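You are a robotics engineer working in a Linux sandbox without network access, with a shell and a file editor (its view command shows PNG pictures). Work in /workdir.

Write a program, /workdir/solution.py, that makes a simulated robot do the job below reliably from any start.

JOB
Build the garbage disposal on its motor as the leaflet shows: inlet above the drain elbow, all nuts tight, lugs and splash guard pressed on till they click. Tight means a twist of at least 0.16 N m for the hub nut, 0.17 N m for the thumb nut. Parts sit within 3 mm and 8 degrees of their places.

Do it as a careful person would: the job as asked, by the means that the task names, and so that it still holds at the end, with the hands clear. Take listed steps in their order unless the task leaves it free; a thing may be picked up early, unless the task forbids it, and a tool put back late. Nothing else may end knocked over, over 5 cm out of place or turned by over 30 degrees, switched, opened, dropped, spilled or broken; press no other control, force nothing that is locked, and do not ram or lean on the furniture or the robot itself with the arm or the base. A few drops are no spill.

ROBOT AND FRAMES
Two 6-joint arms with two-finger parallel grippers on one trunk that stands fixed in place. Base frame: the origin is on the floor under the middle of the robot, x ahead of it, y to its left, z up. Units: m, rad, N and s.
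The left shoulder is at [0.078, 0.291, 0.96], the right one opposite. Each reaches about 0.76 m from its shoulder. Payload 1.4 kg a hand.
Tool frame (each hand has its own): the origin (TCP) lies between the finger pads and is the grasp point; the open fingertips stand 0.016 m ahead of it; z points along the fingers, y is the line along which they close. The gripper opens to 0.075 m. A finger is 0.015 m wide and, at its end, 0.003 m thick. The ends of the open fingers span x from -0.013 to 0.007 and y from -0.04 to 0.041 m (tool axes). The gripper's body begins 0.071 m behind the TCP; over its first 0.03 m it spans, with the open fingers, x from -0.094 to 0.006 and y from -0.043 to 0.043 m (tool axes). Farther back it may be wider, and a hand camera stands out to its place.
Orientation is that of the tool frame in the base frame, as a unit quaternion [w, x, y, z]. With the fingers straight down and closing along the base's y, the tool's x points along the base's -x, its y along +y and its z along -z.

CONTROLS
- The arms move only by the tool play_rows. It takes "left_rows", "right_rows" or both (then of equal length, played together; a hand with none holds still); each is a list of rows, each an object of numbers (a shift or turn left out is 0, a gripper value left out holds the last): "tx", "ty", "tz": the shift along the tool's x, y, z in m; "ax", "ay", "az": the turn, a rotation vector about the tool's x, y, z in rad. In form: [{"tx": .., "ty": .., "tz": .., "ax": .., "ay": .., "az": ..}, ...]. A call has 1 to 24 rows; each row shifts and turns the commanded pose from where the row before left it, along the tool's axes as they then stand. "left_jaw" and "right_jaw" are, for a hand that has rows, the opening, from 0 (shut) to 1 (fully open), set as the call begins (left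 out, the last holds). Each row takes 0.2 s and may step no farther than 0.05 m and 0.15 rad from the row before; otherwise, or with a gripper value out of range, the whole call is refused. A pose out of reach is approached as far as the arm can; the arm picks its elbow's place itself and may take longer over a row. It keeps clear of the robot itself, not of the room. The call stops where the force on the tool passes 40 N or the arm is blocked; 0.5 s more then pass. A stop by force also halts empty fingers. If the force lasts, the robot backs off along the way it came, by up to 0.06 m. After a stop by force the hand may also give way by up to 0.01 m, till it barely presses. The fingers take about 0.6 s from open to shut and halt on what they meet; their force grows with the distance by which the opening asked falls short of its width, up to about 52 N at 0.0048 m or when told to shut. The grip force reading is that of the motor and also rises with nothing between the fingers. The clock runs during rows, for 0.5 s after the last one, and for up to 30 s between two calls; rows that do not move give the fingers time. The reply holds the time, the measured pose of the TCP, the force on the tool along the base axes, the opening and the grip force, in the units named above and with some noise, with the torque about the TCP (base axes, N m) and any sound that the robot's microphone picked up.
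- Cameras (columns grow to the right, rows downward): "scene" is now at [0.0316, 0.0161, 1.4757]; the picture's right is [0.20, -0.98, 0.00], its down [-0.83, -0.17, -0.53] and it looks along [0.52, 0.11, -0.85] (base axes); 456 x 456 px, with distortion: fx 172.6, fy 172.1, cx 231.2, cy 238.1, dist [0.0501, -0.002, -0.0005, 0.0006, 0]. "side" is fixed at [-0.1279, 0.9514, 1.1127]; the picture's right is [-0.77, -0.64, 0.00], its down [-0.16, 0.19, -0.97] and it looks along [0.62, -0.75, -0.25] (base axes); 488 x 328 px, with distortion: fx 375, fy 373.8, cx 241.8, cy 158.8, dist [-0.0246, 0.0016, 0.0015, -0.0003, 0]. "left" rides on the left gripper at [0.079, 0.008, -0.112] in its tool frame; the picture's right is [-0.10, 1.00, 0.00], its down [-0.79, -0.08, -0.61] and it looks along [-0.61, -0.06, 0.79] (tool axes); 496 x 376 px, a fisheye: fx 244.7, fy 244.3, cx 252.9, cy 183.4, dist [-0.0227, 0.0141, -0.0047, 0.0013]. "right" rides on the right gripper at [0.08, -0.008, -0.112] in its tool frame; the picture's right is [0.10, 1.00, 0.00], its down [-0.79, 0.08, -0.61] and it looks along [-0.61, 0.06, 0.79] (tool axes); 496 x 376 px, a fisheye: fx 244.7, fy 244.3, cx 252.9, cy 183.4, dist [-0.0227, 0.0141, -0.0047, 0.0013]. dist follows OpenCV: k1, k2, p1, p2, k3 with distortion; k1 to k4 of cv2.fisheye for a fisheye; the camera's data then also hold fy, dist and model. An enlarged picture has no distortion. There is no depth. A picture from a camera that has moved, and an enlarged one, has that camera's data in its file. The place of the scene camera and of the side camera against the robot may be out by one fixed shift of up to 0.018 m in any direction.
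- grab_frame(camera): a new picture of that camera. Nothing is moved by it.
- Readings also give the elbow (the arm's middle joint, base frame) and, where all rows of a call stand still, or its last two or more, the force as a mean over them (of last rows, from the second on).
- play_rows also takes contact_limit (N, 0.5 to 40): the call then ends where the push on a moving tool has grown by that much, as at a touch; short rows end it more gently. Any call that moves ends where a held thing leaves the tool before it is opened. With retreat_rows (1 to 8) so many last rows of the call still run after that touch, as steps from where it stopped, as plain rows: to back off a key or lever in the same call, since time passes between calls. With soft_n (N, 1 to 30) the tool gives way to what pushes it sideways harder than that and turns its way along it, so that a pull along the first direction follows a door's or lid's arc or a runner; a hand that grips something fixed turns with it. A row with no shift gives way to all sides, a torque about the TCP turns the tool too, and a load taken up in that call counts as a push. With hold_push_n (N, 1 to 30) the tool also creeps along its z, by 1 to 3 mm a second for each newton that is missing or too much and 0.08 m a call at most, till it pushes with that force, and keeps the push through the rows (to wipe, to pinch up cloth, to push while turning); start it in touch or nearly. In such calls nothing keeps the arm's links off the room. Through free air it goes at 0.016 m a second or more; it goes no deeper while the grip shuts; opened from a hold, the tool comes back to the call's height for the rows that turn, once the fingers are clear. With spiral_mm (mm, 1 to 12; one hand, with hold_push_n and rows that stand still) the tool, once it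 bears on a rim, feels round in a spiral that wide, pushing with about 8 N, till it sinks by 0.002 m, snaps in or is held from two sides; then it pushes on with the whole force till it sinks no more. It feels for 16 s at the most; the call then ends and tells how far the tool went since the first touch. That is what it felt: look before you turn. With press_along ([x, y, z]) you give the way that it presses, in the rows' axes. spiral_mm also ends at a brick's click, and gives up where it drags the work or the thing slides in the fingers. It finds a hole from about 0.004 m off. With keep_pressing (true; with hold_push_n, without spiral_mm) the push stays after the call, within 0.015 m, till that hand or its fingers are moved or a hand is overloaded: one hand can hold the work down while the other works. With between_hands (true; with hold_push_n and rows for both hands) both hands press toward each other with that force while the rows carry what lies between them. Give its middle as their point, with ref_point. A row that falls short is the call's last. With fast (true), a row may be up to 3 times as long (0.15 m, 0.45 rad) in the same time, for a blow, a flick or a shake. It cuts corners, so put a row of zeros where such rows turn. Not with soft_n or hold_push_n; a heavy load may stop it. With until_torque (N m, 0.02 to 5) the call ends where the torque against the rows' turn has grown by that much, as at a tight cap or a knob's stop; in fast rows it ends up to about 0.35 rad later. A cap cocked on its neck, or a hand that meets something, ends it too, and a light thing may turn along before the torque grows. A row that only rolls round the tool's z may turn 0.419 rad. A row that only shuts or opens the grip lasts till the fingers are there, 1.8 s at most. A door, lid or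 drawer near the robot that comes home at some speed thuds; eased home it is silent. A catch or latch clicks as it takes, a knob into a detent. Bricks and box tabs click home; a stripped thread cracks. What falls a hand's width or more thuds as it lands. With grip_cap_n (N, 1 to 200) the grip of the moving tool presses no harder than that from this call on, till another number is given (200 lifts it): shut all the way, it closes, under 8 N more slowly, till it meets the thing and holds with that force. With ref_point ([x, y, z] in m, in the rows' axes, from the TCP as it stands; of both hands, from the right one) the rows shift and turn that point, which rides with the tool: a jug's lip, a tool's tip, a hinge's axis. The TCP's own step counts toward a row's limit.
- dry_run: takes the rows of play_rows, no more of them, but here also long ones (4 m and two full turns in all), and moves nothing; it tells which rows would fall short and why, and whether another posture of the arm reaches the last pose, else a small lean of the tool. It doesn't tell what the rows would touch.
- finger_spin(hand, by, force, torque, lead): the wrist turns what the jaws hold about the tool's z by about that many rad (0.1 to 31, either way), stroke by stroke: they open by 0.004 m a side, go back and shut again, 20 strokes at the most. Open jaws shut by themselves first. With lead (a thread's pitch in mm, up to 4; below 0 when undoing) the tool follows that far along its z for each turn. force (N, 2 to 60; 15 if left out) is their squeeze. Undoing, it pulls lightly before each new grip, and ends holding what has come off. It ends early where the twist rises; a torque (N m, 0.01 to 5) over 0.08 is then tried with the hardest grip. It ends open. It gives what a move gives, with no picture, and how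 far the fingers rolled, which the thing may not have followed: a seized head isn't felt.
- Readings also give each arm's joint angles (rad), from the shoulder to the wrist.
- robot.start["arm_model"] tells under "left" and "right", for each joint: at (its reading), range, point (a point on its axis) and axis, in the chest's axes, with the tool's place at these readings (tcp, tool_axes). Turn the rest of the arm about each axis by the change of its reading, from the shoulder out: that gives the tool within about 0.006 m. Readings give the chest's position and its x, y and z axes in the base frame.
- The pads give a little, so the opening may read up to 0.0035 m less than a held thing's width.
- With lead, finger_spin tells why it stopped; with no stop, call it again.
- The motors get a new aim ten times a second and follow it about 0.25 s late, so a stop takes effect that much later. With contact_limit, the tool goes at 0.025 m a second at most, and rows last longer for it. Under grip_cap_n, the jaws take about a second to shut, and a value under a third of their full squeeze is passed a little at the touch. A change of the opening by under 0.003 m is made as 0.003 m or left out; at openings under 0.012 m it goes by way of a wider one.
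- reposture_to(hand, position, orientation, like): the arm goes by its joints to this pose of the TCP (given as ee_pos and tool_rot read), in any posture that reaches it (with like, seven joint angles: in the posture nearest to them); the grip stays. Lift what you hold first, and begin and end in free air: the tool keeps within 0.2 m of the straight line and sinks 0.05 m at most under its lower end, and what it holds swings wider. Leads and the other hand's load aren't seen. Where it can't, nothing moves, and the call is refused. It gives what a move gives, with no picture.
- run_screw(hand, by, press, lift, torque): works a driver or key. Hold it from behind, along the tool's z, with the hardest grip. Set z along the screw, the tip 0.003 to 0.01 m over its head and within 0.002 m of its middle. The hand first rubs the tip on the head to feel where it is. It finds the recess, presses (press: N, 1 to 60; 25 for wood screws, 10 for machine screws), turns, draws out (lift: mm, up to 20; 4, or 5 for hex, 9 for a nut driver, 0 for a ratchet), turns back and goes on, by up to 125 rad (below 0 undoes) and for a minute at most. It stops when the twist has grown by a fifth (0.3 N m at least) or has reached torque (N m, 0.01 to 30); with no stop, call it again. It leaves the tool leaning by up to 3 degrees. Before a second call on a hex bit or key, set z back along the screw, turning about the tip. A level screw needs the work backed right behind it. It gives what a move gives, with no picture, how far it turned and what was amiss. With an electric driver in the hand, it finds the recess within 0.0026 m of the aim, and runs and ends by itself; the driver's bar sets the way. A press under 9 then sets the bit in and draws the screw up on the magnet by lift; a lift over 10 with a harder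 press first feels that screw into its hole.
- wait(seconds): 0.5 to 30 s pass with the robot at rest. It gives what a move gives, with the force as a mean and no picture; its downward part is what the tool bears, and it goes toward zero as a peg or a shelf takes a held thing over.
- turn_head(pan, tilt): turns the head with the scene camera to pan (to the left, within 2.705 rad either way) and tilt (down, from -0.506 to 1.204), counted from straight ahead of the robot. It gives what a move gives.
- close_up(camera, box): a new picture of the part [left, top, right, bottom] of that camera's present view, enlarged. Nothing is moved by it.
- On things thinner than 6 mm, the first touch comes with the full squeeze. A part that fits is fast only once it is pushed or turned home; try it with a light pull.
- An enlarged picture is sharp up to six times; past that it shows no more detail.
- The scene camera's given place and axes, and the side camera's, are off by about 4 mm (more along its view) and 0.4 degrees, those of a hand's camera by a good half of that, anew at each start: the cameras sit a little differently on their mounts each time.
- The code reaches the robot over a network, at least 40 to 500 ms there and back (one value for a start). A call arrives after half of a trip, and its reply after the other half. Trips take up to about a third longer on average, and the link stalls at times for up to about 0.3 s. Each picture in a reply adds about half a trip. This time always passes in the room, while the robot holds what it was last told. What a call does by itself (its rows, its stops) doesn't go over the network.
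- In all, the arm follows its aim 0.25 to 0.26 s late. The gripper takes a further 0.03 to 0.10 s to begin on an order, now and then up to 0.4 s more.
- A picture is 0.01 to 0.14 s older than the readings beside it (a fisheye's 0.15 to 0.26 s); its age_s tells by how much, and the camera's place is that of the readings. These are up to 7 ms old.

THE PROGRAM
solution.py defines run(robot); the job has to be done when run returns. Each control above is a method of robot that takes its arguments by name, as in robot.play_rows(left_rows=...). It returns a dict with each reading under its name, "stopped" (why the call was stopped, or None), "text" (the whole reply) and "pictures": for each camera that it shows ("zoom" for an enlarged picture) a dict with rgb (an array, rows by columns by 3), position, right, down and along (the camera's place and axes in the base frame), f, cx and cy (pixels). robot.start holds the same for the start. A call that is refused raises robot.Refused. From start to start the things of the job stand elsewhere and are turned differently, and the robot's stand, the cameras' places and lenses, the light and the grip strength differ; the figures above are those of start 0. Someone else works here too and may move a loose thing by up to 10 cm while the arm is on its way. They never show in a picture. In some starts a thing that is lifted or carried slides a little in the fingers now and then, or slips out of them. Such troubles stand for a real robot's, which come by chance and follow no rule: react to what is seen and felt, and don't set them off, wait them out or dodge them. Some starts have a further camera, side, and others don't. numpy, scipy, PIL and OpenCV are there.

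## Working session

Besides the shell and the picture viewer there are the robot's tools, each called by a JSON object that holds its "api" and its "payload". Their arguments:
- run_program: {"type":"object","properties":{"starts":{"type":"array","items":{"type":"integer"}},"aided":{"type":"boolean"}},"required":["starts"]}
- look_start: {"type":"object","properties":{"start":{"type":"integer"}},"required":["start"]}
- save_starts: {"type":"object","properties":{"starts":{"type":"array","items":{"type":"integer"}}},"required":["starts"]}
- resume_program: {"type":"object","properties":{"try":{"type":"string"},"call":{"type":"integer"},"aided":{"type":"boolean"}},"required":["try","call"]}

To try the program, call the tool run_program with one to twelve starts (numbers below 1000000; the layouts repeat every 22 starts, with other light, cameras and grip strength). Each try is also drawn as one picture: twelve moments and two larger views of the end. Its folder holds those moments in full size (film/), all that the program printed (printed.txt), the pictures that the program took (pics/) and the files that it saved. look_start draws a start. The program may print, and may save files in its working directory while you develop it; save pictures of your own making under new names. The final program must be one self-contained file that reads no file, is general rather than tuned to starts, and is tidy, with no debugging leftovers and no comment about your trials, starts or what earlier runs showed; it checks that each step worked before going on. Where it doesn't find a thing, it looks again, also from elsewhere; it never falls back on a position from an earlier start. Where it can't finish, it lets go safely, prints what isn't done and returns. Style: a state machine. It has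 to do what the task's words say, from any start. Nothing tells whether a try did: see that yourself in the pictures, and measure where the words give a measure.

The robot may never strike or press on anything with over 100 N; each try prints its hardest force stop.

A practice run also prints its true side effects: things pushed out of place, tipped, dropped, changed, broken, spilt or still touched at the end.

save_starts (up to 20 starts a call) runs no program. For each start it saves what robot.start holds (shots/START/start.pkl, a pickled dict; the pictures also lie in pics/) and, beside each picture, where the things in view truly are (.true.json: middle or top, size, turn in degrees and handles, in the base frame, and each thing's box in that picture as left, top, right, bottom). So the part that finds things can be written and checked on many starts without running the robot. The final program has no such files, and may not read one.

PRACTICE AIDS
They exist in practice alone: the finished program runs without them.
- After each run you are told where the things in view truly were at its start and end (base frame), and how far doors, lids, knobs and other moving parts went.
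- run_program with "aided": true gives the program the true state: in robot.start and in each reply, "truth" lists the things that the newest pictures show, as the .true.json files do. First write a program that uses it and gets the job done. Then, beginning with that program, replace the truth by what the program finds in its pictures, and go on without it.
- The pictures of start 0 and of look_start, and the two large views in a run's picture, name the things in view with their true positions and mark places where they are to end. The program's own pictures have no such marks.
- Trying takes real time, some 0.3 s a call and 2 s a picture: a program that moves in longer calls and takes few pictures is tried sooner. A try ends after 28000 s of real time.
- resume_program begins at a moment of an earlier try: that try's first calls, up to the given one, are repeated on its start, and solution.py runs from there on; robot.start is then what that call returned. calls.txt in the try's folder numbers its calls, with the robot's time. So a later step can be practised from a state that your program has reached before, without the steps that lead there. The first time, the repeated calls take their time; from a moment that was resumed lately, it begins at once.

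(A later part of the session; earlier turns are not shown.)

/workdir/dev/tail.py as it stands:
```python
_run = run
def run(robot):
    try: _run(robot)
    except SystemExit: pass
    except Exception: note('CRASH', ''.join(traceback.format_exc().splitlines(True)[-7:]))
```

{"api": "run_program", "payload": {"starts": [15,3], "aided": true}}

```text
start 15: the program ran to its end; ended at 119 s after 78 calls; force stops 0; side effects: none; picture: runs/033_start15/film.png
truly, at the start (base frame, m): disposal motor middle [0.392, 0.442, 0.823], turned -47.0 degrees; shaft seal middle [0.301, 0.214, 0.745], turned 65.0 degrees; turntable middle [0.608, 0.361, 0.748], turned 92.0 degrees; grind ring middle [0.138, 0.546, 0.756], turned -31.0 degrees; chamber gasket middle [-0.029, 0.641, 0.744], turned 138.0 degrees; disposal hopper middle [0.213, 0.777, 0.782], turned -70.0 degrees; mounting ring middle [0.721, 0.24, 0.748], turned 44.0 degrees; disposal stopper middle [0.504, 0.2, 0.755], turned -51.0 degrees; swivel lug middle [0.283, 0.55, 0.745], turned 158.0 degrees; swivel lug middle [0.293, 0.297, 0.745], turned 51.0 degrees; hub nut middle [0.37, 0.236, 0.746], turned -38.0 degrees; thumb nut middle [0.494, 0.113, 0.754], turned 134.0 degrees; thumb nut middle [0.481, 0.048, 0.754], turned -89.0 degrees; thumb nut middle [0.409, 0.206, 0.754], turned -134.0 degrees; splash guard middle [0.608, 0.132, 0.75], turned 145.0 degrees
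truly, at the end (base frame, m): disposal motor middle [0.392, 0.442, 0.823], turned -47.0 degrees; shaft seal middle [0.301, 0.214, 0.745], turned 65.0 degrees; turntable middle [0.608, 0.361, 0.748], turned 92.0 degrees; grind ring middle [0.138, 0.546, 0.756], turned -31.0 degrees; chamber gasket middle [-0.029, 0.641, 0.744], turned 138.0 degrees; disposal hopper middle [0.213, 0.777, 0.782], turned -70.0 degrees; mounting ring middle [0.721, 0.24, 0.748], turned 44.0 degrees; disposal stopper middle [0.504, 0.2, 0.755], turned -51.0 degrees; swivel lug middle [0.283, 0.55, 0.745], turned 158.0 degrees; swivel lug middle [0.293, 0.297, 0.745], turned 51.0 degrees; hub nut middle [0.37, 0.236, 0.746], turned -38.0 degrees; thumb nut middle [0.494, 0.113, 0.754], turned 134.0 degrees; thumb nut middle [0.481, 0.048, 0.754], turned -89.0 degrees; thumb nut middle [0.409, 0.206, 0.754], turned -134.0 degrees; splash guard middle [0.608, 0.132, 0.75], turned 145.0 degrees; disposal leaflet middle [0.805, 0.449, 0.873], turned -40.0 degrees

start 3: the program ran to its end; ended at 157 s after 94 calls; force stops 0; side effects: none; picture: runs/033_start3/film.png
truly, at the start (base frame, m): disposal motor middle [0.62, 0.079, 0.823], turned 20.0 degrees; shaft seal middle [0.363, 0.234, 0.745], turned 40.0 degrees; turntable middle [0.678, -0.168, 0.748], turned -48.0 degrees; grind ring middle [0.465, 0.293, 0.756], turned 4.0 degrees; chamber gasket middle [0.56, 0.591, 0.744], turned -93.0 degrees; disposal hopper middle [0.787, 0.366, 0.782], turned 137.0 degrees; mounting ring middle [0.653, -0.414, 0.748], turned 174.0 degrees; disposal stopper middle [0.513, -0.112, 0.755], turned -64.0 degrees; swivel lug middle [0.386, -0.181, 0.745], turned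 -11.0 degrees; swivel lug middle [0.439, 0.042, 0.745], turned 59.0 degrees; hub nut middle [0.407, 0.182, 0.746], turned 146.0 degrees; thumb nut middle [0.419, -0.094, 0.754], turned -171.0 degrees; thumb nut middle [0.429, -0.286, 0.754], turned -56.0 degrees; thumb nut middle [0.362, -0.279, 0.754], turned -67.0 degrees; splash guard middle [0.522, -0.276, 0.75], turned -90.0 degrees
truly, at the end (base frame, m): disposal motor middle [0.62, 0.079, 0.823], turned 20.0 degrees; shaft seal middle [0.363, 0.234, 0.745], turned 40.0 degrees; turntable middle [0.678, -0.168, 0.748], turned -48.0 degrees; grind ring middle [0.465, 0.293, 0.756], turned 4.0 degrees; chamber gasket middle [0.56, 0.591, 0.744], turned -93.0 degrees; disposal hopper middle [0.787, 0.366, 0.782], turned 137.0 degrees; mounting ring middle [0.653, -0.414, 0.748], turned 174.0 degrees; disposal stopper middle [0.513, -0.112, 0.755], turned -64.0 degrees; swivel lug middle [0.386, -0.181, 0.745], turned -11.0 degrees; swivel lug middle [0.439, 0.042, 0.745], turned 59.0 degrees; hub nut middle [0.407, 0.182, 0.746], turned 146.0 degrees; thumb nut middle [0.419, -0.094, 0.754], turned -171.0 degrees; thumb nut middle [0.429, -0.286, 0.754], turned -56.0 degrees; thumb nut middle [0.362, -0.279, 0.754], turned -67.0 degrees; splash guard middle [0.522, -0.276, 0.75], turned -90.0 degrees
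```

```bash
cd /workdir; for s in 15 3; do cut -d' ' -f3- runs/033_start$s/log.txt | cut -c1-150; done
```

```text
travel left 12 (652.8 240.5 950.0 y-6 l130.0) [2.2 1.6 -0.8 | 0.1 -0.1 0.4]
SPARE 0.04 (700.6 235.7 860.0 y-6 l130.0) [-2.8 -1.7 0.7 | -0.0 0.4 -0.4]
q [-0.9 -0.9 0.9] [-0.9 -0.9 0.8] [-0.9 -0.9 0.7] -1 -5 6 -1 -1 0 / -1 -5 7 -2 -1 0
q [-0.8 -0.7 0.7] [-0.8 -0.7 0.7] [-0.8 -0.7 0.7] -1 -5 6 -1 -2 -0 / -1 -5 6 -1 -2 -0
slow [-0.9 -1.3 0.3] [-1.0 -1.0 -0.4] [-1.0 -1.0 -0.4] -2 -3 3 2 -2 -1 / -1 -2 4 1 -1 0
slow [-0.3 -1.9 1.0] [-0.4 -0.5 -0.4] [-0.4 -0.5 -0.4] -3 -3 3 -1 2 -1 / -1 -1 4 -2 -1 -4
big [-1.2 -0.5 -1.7] [-1.1 -0.6 -1.7] [-1.1 -0.6 -1.7] -2 2 -1 7 3 1 / -2 2 -2 7 4 1
big [-0.4 -0.9 -0.8] [-0.4 -0.9 -0.8] [-0.4 -0.9 -0.7] -2 -1 4 -4 0 -2 / -2 -1 4 -3 0 -2
SPARE 0.02 (720.8 233.7 860.0 y-6 l130.0) [2.2 -1.1 7.7 | -0.1 -0.9 -0.2]
q [-0.5 -1.4 1.5] [-0.5 -1.1 1.0] [-0.5 -1.1 1.0] -2 -6 7 -2 1 -2 / -2 -4 3 1 0 -2
q [-0.5 -1.6 -0.7] [-0.4 -1.1 -0.3] [-0.4 -1.1 -0.3] -2 -2 7 -5 -1 -1 / -1 -2 5 -3 -2 -2
slow [0.1 -0.7 2.2] [-0.0 -0.8 1.0] [-0.0 -0.8 1.0] -1 -3 -2 3 -2 -0 / -1 -0 -3 4 -3 -2
slow [-0.6 -1.4 0.7] [-0.9 -0.7 -0.9] [-0.9 -0.7 -0.9] -3 -6 10 -6 4 -0 / -2 -2 6 -1 4 1
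big [-1.2 -0.5 -3.7] [-1.2 -0.5 -3.7] [-1.2 -0.5 -3.7] -1 0 12 -7 1 1 / -1 0 12 -7 1 1
big [-0.6 -1.1 -0.9] [-0.7 -0.4 -0.8] [-0.7 -0.4 -0.8] -2 -0 3 -1 1 -4 / -1 -2 5 -2 1 -3
SPARE 0.01 (730.9 232.7 860.0 y-6 l130.0) [2.1 -0.5 7.3 | 0.2 -0.8 -0.1]
q [-0.9 -1.1 -2.7] [-0.9 -1.1 -2.8] [-0.9 -1.1 -2.8] -2 -2 14 -9 2 2 / -2 -2 14 -9 2 2
q [-0.9 -0.2 -2.0] [-1.0 -0.2 -2.0] [-1.0 -0.2 -2.0] -0 -3 13 -7 -0 -1 / -0 -4 15 -8 -0 -1
slow [0.2 -0.9 1.8] [0.1 -1.0 1.0] [0.1 -1.0 1.0] -2 2 -11 9 2 1 / -2 6 -18 14 3 4
slow [-1.0 0.5 -1.7] [-1.1 -0.3 -1.3] [-1.1 -0.3 -1.4] 1 -13 33 -22 -3 -1 / -1 -13 32 -21 0 -1
big [-1.0 -0.5 -1.8] [-1.0 -0.5 -1.7] [-1.0 -0.5 -1.7] -1 7 -13 15 -1 -2 / -1 7 -13 15 -1 -2
big [-1.3 -0.2 -3.7] [-1.4 -0.2 -3.8] [-1.4 -0.2 -3.8] -0 5 0 4 -1 -3 / -0 4 2 3 -1 -3
SPARE 0.005 (736.0 232.2 860.0 y-6 l130.0) [-1.8 -0.1 -4.8 | 0.1 0.6 -0.1]
q [-0.1 0.4 0.5] [0.0 0.3 1.1] [0.0 0.3 1.1] 0 -6 11 -7 1 -2 / -0 -11 20 -13 2 -2
q [-1.5 -1.1 -3.6] [-1.3 -0.9 -3.1] [-1.3 -0.9 -3.1] -1 -8 27 -15 -2 -1 / -2 -5 20 -10 -0 -2
slow [0.5 -0.3 2.0] [0.5 -0.3 2.1] [0.5 -0.3 2.1] -1 4 -15 9 2 -2 / -1 4 -16 10 2 -2
slow [-1.0 -0.1 -1.3] [-0.9 -0.5 -2.6] [-0.9 -0.5 -2.6] -1 -1 5 1 3 -4 / -2 7 -9 9 4 -3
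big [-0.5 -0.3 -2.1] [-0.5 -0.3 -2.2] [-0.5 -0.3 -2.2] -0 -2 12 -8 -1 1 / -0 -2 12 -8 -1 1
big [-0.7 -0.9 -2.3] [-0.7 -0.9 -2.3] [-0.7 -0.9 -2.3] -2 3 -0 2 3 -1 / -2 3 -0 2 3 -1
travel left 5 (638.9 241.9 980.0 y-6 l130.0) [1.7 -0.1 12.2 | -0.2 -0.9 0.0]
CRASH          ~~~~^^^^^^^
File "solution.py", line 2453, in run
  if 'hook' in globals(): state = hook(job, state) or state
                                  ~~~~^^^^^^^^^^^^
File "solution.py", line 2477, in hook
  spot = min(free_spots(Thing('gasket', np.eye(4)), job.things, job.hull, [arm]), key=lambda p: abs(norm((p - arm.base)[:2]) - .48))
iterable argument is empty

travel left 13 (652.8 240.5 950.0 y-6 l130.0) [2.1 -0.8 -2.9 | -0.1 -0.1 0.2]
SPARE 0.04 (700.6 235.7 860.0 y-6 l130.0) [-3.2 0.6 1.5 | 0.1 0.3 -0.2]
q [-0.6 -0.6 -0.1] [-0.5 -0.6 -0.1] [-0.5 -0.6 -0.1] -1 -3 5 -3 1 1 / -1 -2 4 -2 1 1
q [-0.3 0.2 0.0] [-0.3 0.2 0.0] [-0.3 0.2 0.0] 0 1 -3 5 0 0 / 0 1 -3 5 0 0
slow [-0.1 0.5 -1.1] [-0.5 0.2 -2.2] [-0.5 0.2 -2.2] 2 3 -2 2 -5 1 / 1 3 -0 1 -1 3
slow [0.4 -0.1 -1.0] [0.5 0.2 -0.7] [0.5 0.2 -0.7] -0 2 2 -5 2 2 / -0 2 0 -4 3 -0
big [-0.6 0.1 -1.2] [-0.6 0.1 -1.2] [-0.6 0.1 -1.1] -0 0 2 -0 0 1 / -0 0 2 0 0 1
big [-0.2 -0.4 -1.5] [-0.1 -0.2 -1.4] [-0.1 -0.2 -1.4] -1 3 -2 1 1 1 / -1 3 -2 2 1 1
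SPARE 0.02 (720.8 233.7 860.0 y-6 l130.0) [4.0 0.6 8.0 | -0.1 -1.1 0.0]
q [-0.5 -1.2 0.1] [-0.4 -0.3 0.3] [-0.4 -0.3 0.3] -2 0 -2 5 1 4 / -0 -3 5 -2 -0 3
q [-0.2 -0.1 -0.8] [-0.3 -0.1 -1.0] [-0.3 -0.1 -1.0] 0 2 -3 3 -1 3 / 0 2 -1 2 -1 3
slow [-0.6 -0.6 -1.7] [-0.6 -0.7 -1.5] [-0.6 -0.7 -1.5] -1 3 -1 3 1 1 / -1 3 -2 4 1 1
slow [0.4 -0.8 -1.0] [0.5 -0.1 -0.5] [0.5 -0.1 -0.5] -1 7 -12 7 -2 0 / -0 7 -14 9 1 1
big [-0.0 -0.3 -1.4] [-0.0 -0.3 -1.6] [-0.0 -0.3 -1.6] -2 7 -11 8 6 2 / -2 7 -10 8 6 2
big [0.6 2.0 -0.7] [0.3 0.4 -1.3] [0.3 0.4 -1.3] 3 -2 10 -12 -2 -2 / 1 1 5 -7 -2 -4
SPARE 0.01 (730.9 232.7 860.0 y-6 l130.0) [2.1 -0.1 3.7 | 0.1 -0.5 -0.2]
q [-0.1 -0.5 -0.3] [-0.1 -0.5 -0.3] [-0.1 -0.5 -0.3] -0 -4 10 -8 -1 1 / -0 -4 10 -8 -1 1
q [0.1 -0.5 -0.4] [0.1 -0.5 -0.4] [0.1 -0.5 -0.4] -1 1 -1 -0 1 1 / -1 1 -1 -0 1 1
slow [-0.2 -1.4 1.2] [0.2 -0.2 1.5] [0.2 -0.2 1.5] -2 2 -10 10 -2 -1 / 0 2 -9 7 -3 -3
slow [0.1 -0.4 0.7] [0.2 0.5 1.3] [0.2 0.5 1.3] -1 -2 3 -2 0 -1 / 1 -7 12 -9 0 -0
big [-0.3 -0.1 0.2] [-0.3 -0.1 0.3] [-0.3 -0.1 0.3] -0 -3 6 -2 2 2 / -0 -6 13 -8 2 2
big [-0.4 0.1 -1.0] [-0.6 0.2 -1.5] [-0.6 0.2 -1.5] 0 1 1 1 -1 -1 / 0 -1 6 -3 -1 -1
SPARE 0.005 (736.0 232.2 860.0 y-6 l130.0) [-1.1 0.1 -9.2 | 0.2 1.1 -0.2]
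q [-0.1 1.3 -0.2] [-0.2 0.4 -1.1] [-0.2 0.4 -1.1] 2 -3 6 -4 -2 -3 / 1 1 1 -0 -4 -3
q [-0.9 1.6 -2.0] [-0.9 1.4 -1.7] [-0.9 1.4 -1.7] 3 -8 21 -11 -2 -3 / 2 -7 19 -10 -2 -3
slow [-0.3 0.6 0.0] [-0.3 0.6 0.0] [-0.3 0.6 0.0] 1 -9 20 -12 1 2 / 1 -9 20 -12 1 2
slow [-0.3 1.4 -4.1] [-0.2 0.9 -2.7] [-0.2 0.9 -2.7] 1 17 -24 16 2 -4 / 1 15 -24 16 -0 -4
big [-1.5 0.6 -0.6] [-1.4 0.6 -0.7] [-1.4 0.6 -0.6] -0 -19 41 -21 3 -3 / -0 -18 38 -20 3 -3
big [-0.7 1.3 -2.0] [-0.6 -0.1 -0.8] [-0.6 -0.1 -0.7] 2 -11 30 -19 -3 -5 / -0 -18 42 -28 -1 -3
travel left 5 (638.9 241.9 980.0 y-6 l130.0) [-0.5 0.3 12.7 | -0.1 -0.3 0.2]
travel left 9 (495.0 445.0 790.0 y18 l145.0) [2.5 -0.8 -3.8 | 0.1 -0.6 -0.4]
PRESS 35 (496.8 445.3 745.5 y18 l144.4) 0.459
10 [-49.0 -16.1 -39.9 | -3.5 10.8 -0.1] [-1.7 -0.8 -0.4 | -0.2 0.2 0.1] [-0.4 0.0 6.3]
14 [-69.0 -22.6 -51.9 | -4.8 15.0 -0.1] [-3.2 -1.4 -1.5 | -0.3 0.3 0.0] [0.3 0.8 11.6]
STOPPED stopped in row 6 (left hand): the arm was blocked (hand on something outside); the commanded pose is now the measured one
stop 18 [-94.2 -31.3 -64.8 | -6.6 19.7 0.0]
travel left 5 (495.0 445.0 790.0 y18 l170.0) [9.2 4.2 3.5 | 1.1 -2.6 0.0]
PRESS 10 (489.2 444.1 753.9 y18 l171.4) 0.459
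10 [-18.3 -6.2 -28.5 | -1.3 3.9 -0.0] [-1.3 -0.4 -0.1 | -0.0 0.2 0.0] [2.0 0.1 10.3]
14 [-26.3 -8.0 -39.1 | -1.9 5.5 -0.0] [-1.6 -1.4 -0.4 | -0.0 0.2 0.0] [-5.5 -2.4 14.5]
18 [-34.6 -11.1 -49.7 | -2.2 7.3 0.0] [-1.9 -1.2 -0.5 | -0.2 0.1 -0.0] [-0.7 -0.4 17.2]
22 [-43.1 -14.3 -59.3 | -2.8 9.1 -0.1] [-2.3 -0.9 -1.2 | -0.2 -0.0 0.1] [0.6 -0.1 21.8]
26 [-50.0 -16.5 -67.9 | -3.3 10.4 -0.1] [-4.6 -1.8 -2.5 | -0.3 0.3 0.1] [-1.0 -0.5 25.7]
30 [-56.9 -18.9 -73.2 | -3.7 11.7 -0.1] [-7.1 -2.6 -6.9 | -0.5 0.6 0.1] [-1.6 -0.2 28.3]
STOPPED stopped in row 4 (left hand): the arm was blocked (hand on something outside); the commanded pose is now the measured one
stop 34 [-73.7 -24.7 -89.4 | -4.7 14.0 -0.0]
```

```bash
cd /workdir; wc -l src/*.py; cat build.sh; cat src/a_geom.py src/b_shapes.py
```

```text
   191 src/a_geom.py
   201 src/b_shapes.py
   287 src/c_vision.py
   108 src/d_kin.py
   173 src/e_arm.py
   417 src/f_plan.py
   242 src/g_survey.py
   265 src/h_skills.py
   501 src/i_job.py
  2385 total
#!/bin/bash
# build.sh dev [extra files] | final
cd /workdir
if [ "$1" = final ]; then cat src/*.py | grep -v '#DBG' > solution.py; else shift; cat src/*.py dev/harness.py "$@" dev/tail.py > solution.py; fi
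python3 -m pyflakes solution.py 2>/dev/null | grep -v 'imported but unused'; python3 -c "compile(open('solution.py').read(),'s','exec')"
"""Builds the garbage disposal on its motor, in the order of the leaflet."""
import contextlib
import copy
import functools
import itertools

import cv2
import numpy as np
from scipy.spatial.transform import Rotation

cv2.setNumThreads(1)
MM = 0.001
DEG = np.pi / 180
UP = np.array([0.0, 0.0, 1.0])
FINGERS_DOWN = np.diag([-1.0, 1.0, -1.0])
TABLE_Z = 0.74


# ---------------------------------------------------------------- poses

def rot(axis, angle):
    c, s = np.cos(angle), np.sin(angle)
    i, j = (axis + 1) % 3, (axis + 2) % 3
    R = np.eye(3)
    R[i, i], R[i, j], R[j, i], R[j, j] = c, -s, s, c
    return R


def rot_exp(v):
    return cv2.Rodrigues(np.asarray(v, float))[0]


def rot_log(R):
    return Rotation.from_matrix(R).as_rotvec()


def pose(p=(0, 0, 0), R=None):
    T = np.eye(4)
    T[:3, 3] = p
    if R is not None:
        T[:3, :3] = R
    return T


def flat(x, y, z=TABLE_Z, yaw=0.0):
    return pose((x, y, z), rot(2, yaw))


def inv(T):
    return pose(-T[:3, :3].T @ T[:3, 3], T[:3, :3].T)


def apply(T, X):
    return np.asarray(X, float) @ T[:3, :3].T + T[:3, 3]


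def nudge(T, d):
    """T shifted by d[:3] and turned about its own origin by d[3:], both in the outer axes."""
    return pose(T[:3, 3] + d[:3], rot_exp(d[3:]) @ T[:3, :3])


def apart(A, B):
    """The nudge that takes B to A."""
    return np.r_[A[:3, 3] - B[:3, 3], rot_log(A[:3, :3] @ B[:3, :3].T)]


def shifted(T, d):
    return pose(T[:3, 3] + d, T[:3, :3])


def raised(T, height):
    return shifted(T, height * UP)


def blend(A, B, share):
    return nudge(A, share * apart(B, A))


def level(T, z=None):
    """T set upright, at the height z if one is given."""
    return flat(T[0, 3], T[1, 3], T[2, 3] if z is None else z, yaw_of(T))


def yaw_of(T):
    return np.arctan2(T[1, 0] - T[0, 1], T[0, 0] + T[1, 1])


def lean_of(T):
    return np.arccos(np.clip(T[2, 2], -1, 1))


def wrap(a, period=2 * np.pi):
    return (a + period / 2) % period - period / 2


def heading(a):
    return np.array([np.cos(a), np.sin(a), 0.0])


def bearing(v):
    return np.arctan2(v[1], v[0])


def skew(v):
    return np.array([[0, -v[2], v[1]], [v[2], 0, -v[0]], [-v[1], v[0], 0]])


def norm(v, axis=-1):
    return np.linalg.norm(v, axis=axis)


def spread(shift, turn):
    """Covariance of a nudge, from its deviations in mm and degrees (one number or three each)."""
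    return np.diag(np.r_[np.broadcast_to(shift, 3) * MM, np.broadcast_to(turn, 3) * DEG] ** 2)


def carried(cov, source, target):
    """The covariance of a nudge about the point source, as one about the point target."""
    A = np.eye(6)
    A[:3, 3:] = -skew(target - source)
    return A @ cov @ A.T


# ---------------------------------------------------------------- meshes

class Mesh:
    """A solid made of sheets of quads. A sheet is a grid [ring, corner, xyz] in mm, closed round the rings."""

    def __init__(self, *sheets):
        quads, ends, normals = [], [], []
        for G in sheets:
            G = G * MM
            H = np.roll(G, -1, axis=1)
            Q = np.stack([G[:-1], H[:-1], H[1:], G[1:]], axis=2)
            N = np.cross(Q[:, :, 2] - Q[:, :, 0], Q[:, :, 3] - Q[:, :, 1])
            N /= norm(N)[..., None] + 1e-18
            quads.append(np.concatenate([Q, N[:, :, None]], axis=2).reshape(-1, 5, 3))
            closed = np.allclose(G[0], G[-1])
            below = np.concatenate([N[-1:] if closed else -N[:1], N])
            above = np.concatenate([N, -N[-1:]])
            rings = slice(0, len(G) - closed)
            ends += [np.stack([G, H], axis=2)[rings], np.stack([G[:-1], G[1:]], axis=2)]
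            normals += [np.stack([below, above], axis=2)[rings], np.stack([np.roll(N, 1, axis=1), N], axis=2)]
        quads = np.concatenate(quads)
        self.quads, self.quad_normals = quads[:, :4], quads[:, 4]
        self.ends = np.concatenate([e.reshape(-1, 2, 3) for e in ends])
        self.normals = np.concatenate([n.reshape(-1, 2, 3) for n in normals])
        self.crease = (self.normals[:, 0] * self.normals[:, 1]).sum(1) < np.cos(28 * DEG)
        corners = self.quads.reshape(-1, 3)
        self.middle = np.array([0, 0, (corners[:, 2].min() + corners[:, 2].max()) / 2])
        self.radius = norm(corners - self.middle).max()


def joined(solids):
    """One mesh from (mesh, pose) pairs."""
    whole = copy.copy(solids[0][0])
    for name in ('quads', 'ends'):
        setattr(whole, name, np.concatenate([apply(T, getattr(m, name)) for m, T in solids]))
    for name in ('quad_normals', 'normals'):
        setattr(whole, name, np.concatenate([getattr(m, name) @ T[:3, :3].T for m, T in solids]))
    whole.crease = np.concatenate([m.crease for m, T in solids])
    return whole


def lathe(profile, n=48, at=(0, 0, 0), shape=1.0, phase=0.0):
    """A sheet turned about z from (radius, height) points that run up the outside."""
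    r, z = np.array(profile, float).T
    a = phase + np.arange(n) * 2 * np.pi / n
    r = r[:, None] * (shape * np.ones(n))
    return np.stack([r * np.cos(a), r * np.sin(a), z[:, None] * np.ones(n)], axis=2) + at


def block(x0, x1, y0, y1, z0, z1):
    ring = np.array([[x1, y0], [x1, y1], [x0, y1], [x0, y0]], float)
    mid = np.tile(ring.mean(0), (4, 1))
    return np.stack([np.c_[xy, np.full(4, z)] for xy, z in ((mid, z0), (ring, z0), (ring, z1), (mid, z1))])


def turned(sheet, degrees, axis=2):
    return sheet @ rot(axis, degrees * DEG).T


def tube(path, radius, n=16):
    """A pipe along (x, z) points in the plane y = 0."""
    path = np.array(path, float)
    t = np.gradient(path, axis=0)
    t /= norm(t)[:, None]
    a = np.arange(n) * 2 * np.pi / n
    c, s = radius * np.cos(a), radius * np.sin(a)
    G = np.stack([path[:, :1] + t[:, 1:] * c, np.tile(s, (len(path), 1)), path[:, 1:] - t[:, :1] * c], axis=2)
    return np.concatenate([G, np.tile(G[-1].mean(0), (1, n, 1))])


# ---------------------------------------------------------------- the shapes of the parts (mm, standing on z = 0)

STUD_RADIUS = 94.0
STUD_ANGLES = (60, 180, 300)
PIN_RADIUS = 33.0
BEND = np.arange(0, 91, 15) * DEG
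ELBOW = tube([(55, 106), (78, 106), *zip(83 + 21 * np.sin(BEND), 85 + 21 * np.cos(BEND)), (104, 80), (104, 48)], 17.8)
INLET = turned(lathe([(7.5, 40), (7.5, 75), (9.75, 75), (9.75, 81.6), (0, 81.6)], 20), 90, 1) + [0, 0, 41]
PIPES = {'motor': Mesh(ELBOW), 'hopper': Mesh(INLET)}


def ring_profile(inner, outer, height, chamfer):
    return [(inner, 0), (outer - chamfer, 0), (outer, chamfer), (outer, height - chamfer),
            (outer - chamfer, height), (inner, height), (inner, 0)]


def motor_mesh():
    ear = [(0, 129), (11, 129), (11, 140), (9, 140), (9, 149), (2.8, 149), (2.8, 164.4), (2.2, 165), (0, 165)]
    return Mesh(lathe([(63, 2), (63, 112), (68, 112), (68, 140), (55.9, 140), (55.9, 127), (0, 127)], 64),
                lathe([(6, 127), (6, 151), (5, 152), (4, 152), (4, 161), (3, 162), (0, 162)], 20),
                *[turned(lathe(ear, 20, (STUD_RADIUS, 0, 0)), a) for a in STUD_ANGLES],
                *[turned(block(62, 91, -10.4, 10.4, 129, 139.8), a) for a in STUD_ANGLES],
                ELBOW)


def turntable_mesh():
    pin = [(3, 4), (3, 13.2), (2.2, 14), (0, 14)]
    return Mesh(lathe([(49.5, 0), (50, 0.5), (50, 3.5), (49.5, 4), (13, 4), (13, 15), (12, 16), (6.4, 16), (6.4, 0)]),
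                *[lathe(pin, 16, (k * PIN_RADIUS, 0, 0)) for k in (1, -1)],
                *[turned(lathe([(2.35, 4.2), (0, 4.2)], 12, (0, 41, 0)), a + 20 * k)
                  for a in (0, 180) for k in range(-2, 3)])


def hopper_mesh():
    wall = [(68, 0), (68, 5.8), (59.7, 5.8), (59.7, 26.5), (43.7, 58.2), (49, 58.2), (49, 62), (43.5, 62),
            (43.5, 84), (40, 84), (40, 62), (52, 20)]
    eye = [(3.65, 0), (12, 0), (12, 6), (3.65, 6), (3.65, 0)]
    return Mesh(lathe(wall), INLET,
                *[turned(lathe(eye, 24, (STUD_RADIUS, 0, 0)), a) for a in STUD_ANGLES],
                *[turned(block(62, 88, -10, 10, 0, 5.8), a) for a in STUD_ANGLES])


def thumb_nut_mesh():
    knob = [(8.5, 15), (12.5, 15), (12.5, 27), (11.5, 28), (3.4, 28), (3.4, 15)]
    return Mesh(lathe(knob, 48, shape=np.tile([1, 1, 0.92, 0.92], 12)), lathe([(0, 0), (8.5, 0), (8.5, 15)], 24))


MESHES = {
    'motor': motor_mesh(),
    'seal': Mesh(lathe(ring_profile(6.4, 14, 10, 1), 32)),
    'turntable': turntable_mesh(),
    'lug': Mesh(lathe([(3.4, 0), (6.5, 0), (6.5, 11), (3.4, 11), (3.4, 0)], 24),
                block(4.5, 13, -4.5, 4.5, 0.2, 10.6), block(-13, -4.5, -4.5, 4.5, 0.2, 10.6)),
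    'hub nut': Mesh(lathe([(4.3, 0), (13, 0), (13, 12), (12, 13), (4.3, 13), (4.3, 0)], 6)),
    'grind ring': Mesh(lathe([(51.4, 0), (55.3, 0), (55.3, 30.8), (54.1, 32), (51.4, 32), (51.4, 0)], 64)),
    'gasket': Mesh(lathe(ring_profile(56, 67, 9, 1), 64)),
    'hopper': hopper_mesh(),
    'thumb nut': thumb_nut_mesh(),
    'mounting ring': Mesh(lathe(ring_profile(44.3, 58, 4.2, 0.5), 64),
                          *[turned(block(55.8, 62.4, -12, 12, 0.5, 16), a) for a in (0, 120, 240)]),
    'splash guard': Mesh(lathe([(48.7, 0), (50, 1.3), (50, 18), (48, 20), (38, 20), (36, 18), (36, 3), (10.6, 2)])),
    'stopper': Mesh(lathe([(0, 0.3), (35, 0.3), (35, 8), (34, 9), (0, 9)]),
                    lathe([(5.8, 9), (5.8, 18.5), (11, 18.5), (11, 28), (9, 30), (0, 30)], 32)),
    'leaflet': Mesh(turned(block(0, 1, -210, 210, 0, 300), 30, 1) + [0, 0, 3]),
}

# A finger, from its base to its tip: z, then x of the back and the front, then y of the inner and the outer face.
FINGER = np.array([[-63, -62, 7.3, 3.9, 23.1], [-51.3, -62, 7.2, 3.2, 23.1], [-45.8, -62, 7.2, 2.8, 20.8],
                   [-34.3, -45.4, 7.1, 2.1, 16.1], [-12.9, -27.1, 7.0, 0.8, 7.3], [13.9, -5.0, 6.9, 0.0, 2.6]])
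PALM = Mesh(block(-94, 6, -43, 43, -101, -64))


def fingers_mesh(gap):
    z, back, front, inner, outer = FINGER.T
    corners = [(front, inner, z), (front, outer, z), (back, outer, z), (back, inner - (front - back) / 160, z)]
    G = np.array(corners).transpose(2, 0, 1) + [0, gap / MM / 2 if gap > 0.5 * MM else -1.1, 0]
    G = np.concatenate([G, np.tile(G[-1].mean(0), (1, 4, 1))])
    return Mesh(G, (G * [1, -1, 1])[:, ::-1])


# ---------------------------------------------------------------- how the parts are handled

def tool_axes(yaw, tilt=0.0):
    """Fingers down, closing on a level line; their back faces the heading yaw, and the tips lean that way by tilt."""
    return rot(2, yaw) @ rot(1, -tilt) @ FINGERS_DOWN


class Grip:
    """A pose T of the TCP in a part's frame, with the pads round the point at (mm) and the tips at the height floor.
    They have to rise by over to be clear of the part."""

    def __init__(self, at, yaw, tilt, floor, depth, width, over=0):
        R = tool_axes(yaw, tilt)
        pad = R @ [1 - 0.18 * depth, 0, 16 - 0.5 * depth]
        lowest = min((R @ [x, 0, 16])[2] for x in (-5, 7))
        self.T = pose(np.array([at[0] - pad[0], at[1] - pad[1], floor - lowest]) * MM, R)
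        self.tilt, self.width, self.floor, self.over = tilt, width * MM, floor * MM, over * MM
        self.blame = 0.0


def grips(floor, depth, width, radius=0.0, every=15, first=0):
    """Grips across a part's middle or, with a radius, on its wall."""
    return [Grip(radius * heading(a), a + turn, tilt * DEG, floor, depth, width)
            for a in np.arange(first, 360, every) * DEG
            for turn in ((np.pi / 2, -np.pi / 2) if radius else (0,))
            for tilt in (-12, 0, 8, 15, 22, 30, 38, 44, 50)]


def round_about(radius, *tube_sizes):
    return [(*(radius * heading(a * DEG))[:2], *tube_sizes) for a in STUD_ANGLES]


class Kind:
    """A sort of part. Its bulk is upright tubes (x, y, inner and outer radius, bottom, top; mm), and it looks the
    same after a turn by period (0: after any turn)."""

    def __init__(self, name, period, tubes, holds=(), squeeze=200.0):
        self.name, self.mesh, self.period = name, MESHES[name], period * DEG
        self.grips, self.squeeze = holds, squeeze
        self.tubes = np.array(tubes, float) * MM
        self.radius = (norm(self.tubes[:, :2]) + self.tubes[:, 3]).max()
        self.height, self.foot = self.tubes[:, 5].max(), self.tubes[0, 3]
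        for grip in holds:
            grip.over = self.height - grip.floor
        around = np.array([heading(a) for a in np.arange(0, 360, 20) * DEG])
        self.points = np.concatenate([around * t[3] + (t[0], t[1], z) for t in self.tubes for z in t[4:]])


KINDS = {k.name: k for k in (
    Kind('motor', 360, [(0, 0, 0, 68, 0, 127), (0, 0, 56, 68, 127, 140), (0, 0, 0, 6, 127, 162),
                        (80, 0, 0, 18, 88, 124), (104, 0, 0, 18, 48, 120), *round_about(75, 0, 11, 129, 140),
                        *round_about(STUD_RADIUS, 0, 11, 129, 149), *round_about(STUD_RADIUS, 0, 3, 149, 165)]),
    Kind('seal', 0, [(0, 0, 6, 14, 0, 10)], grips(2.5, 7, 28), squeeze=5.0),
    Kind('turntable', 180, [(0, 0, 6, 50, 0, 4), (0, 0, 6, 13, 4, 16), (33, 0, 0, 3, 4, 14), (-33, 0, 0, 3, 4, 14)],
         grips(6.5, 9, 26)),
    Kind('lug', 180, [(x, 0, 0, r, 0, 11) for x, r in ((0, 6.5), (9, 5), (-9, 5))],
         grips(2.5, 8, 13, every=180) + grips(2.5, 8, 26, every=180, first=90)),
    Kind('hub nut', 60, [(0, 0, 0, 13, 0, 13)], grips(4, 12, 23, every=60, first=30)),
    Kind('grind ring', 0, [(0, 0, 51, 55.5, 0, 32)], grips(19, 13, 4, 53.4)),
    Kind('gasket', 0, [(0, 0, 56, 67, 0, 9)], grips(3, 6, 11, 61.5), squeeze=25.0),
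    Kind('hopper', 360, [(0, 0, 0, 68, 0, 6), (0, 0, 0, 60, 6, 34), (0, 0, 0, 53, 34, 48), (0, 0, 40, 49, 48, 62),
                         (0, 0, 40, 43.5, 62, 84), (72, 0, 0, 11, 31, 51), *round_about(75, 0, 10, 0, 6),
                         *round_about(STUD_RADIUS, 0, 12, 0, 6)], grips(68, 16, 3.5, 41.75)),
    Kind('thumb nut', 30, [(0, 0, 0, 8.5, 0, 15), (0, 0, 0, 12.5, 15, 28)], grips(15, 14, 24.5)),
    Kind('mounting ring', 120, [(0, 0, 44, 58, 0, 4.2)]
         + [(*(rot(2, a * DEG) @ (59, y, 0))[:2], 0, 5, 0, 16) for a in (0, 120, 240) for y in (-8, 0, 8)],
         grips(6, 10, 6.6, 59.1, every=120)),
    Kind('splash guard', 0, [(0, 0, 36, 50, 0, 20), (0, 0, 10, 36, 0, 3)], grips(7, 12, 14, 43), squeeze=30.0),
    Kind('stopper', 0, [(0, 0, 0, 35, 0, 9), (0, 0, 0, 11, 9, 30)], grips(16, 13, 22)),
    Kind('leaflet', 360, [(40 + 0.58 * z, y, 0, 45, 0, z + 53) for z in range(0, 265, 53) for y in range(-175, 176, 50)]),
)}
TOW_GRIPS = {
    'motor': [Grip(88 * heading(a * DEG), a * DEG + np.pi, tilt * DEG, 126, 14, 21, 39)
              for a in STUD_ANGLES for tilt in (10, 20, 30, 38)]
    + [Grip(STUD_RADIUS * heading(a * DEG), (a + b) * DEG + np.pi, tilt * DEG, 141, 8, 18, 24)
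       for a in STUD_ANGLES for b in (-65, -45, -25, 25, 45, 65) for tilt in (20, 32, 44)],
    'hopper': [Grip(STUD_RADIUS * heading(a * DEG), (a + b) * DEG + np.pi, tilt * DEG, 1, 5, 24, 10)
               for a in STUD_ANGLES for b in range(-60, 61, 20) for tilt in (30, 38, 44, 50)]}


class Thing:
    """A thing in the room with its pose T. Once it is fitted on another one, it moves with that."""

    def __init__(self, name, T):
        self.name, self.on, self.local = name, None, T
        self.squash, self.sureness, self.stuck = 1.0, 0.0, False

    @property
    def T(self):
        return self.on.T @ self.local if self.on else self.local

    @T.setter
    def T(self, T):
        self.local = inv(self.on.T) @ T if self.on else T

    def fit_on(self, carrier):
        T = self.T
        self.on = carrier
        self.T = T

    @property
    def at(self):
        return self.T[:3, 3]

    @property
    def kind(self):
        return KINDS[self.name]

    @property
    def loose(self):
        return bool(self.kind.grips) and not self.on

    @property
    def mesh(self):
        return self.kind.mesh if self.squash == 1 else joined([(self.kind.mesh, np.diag([1, self.squash, 1, 1]))])

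    @property
    def solid(self):
        return self.kind.mesh, self.T
```

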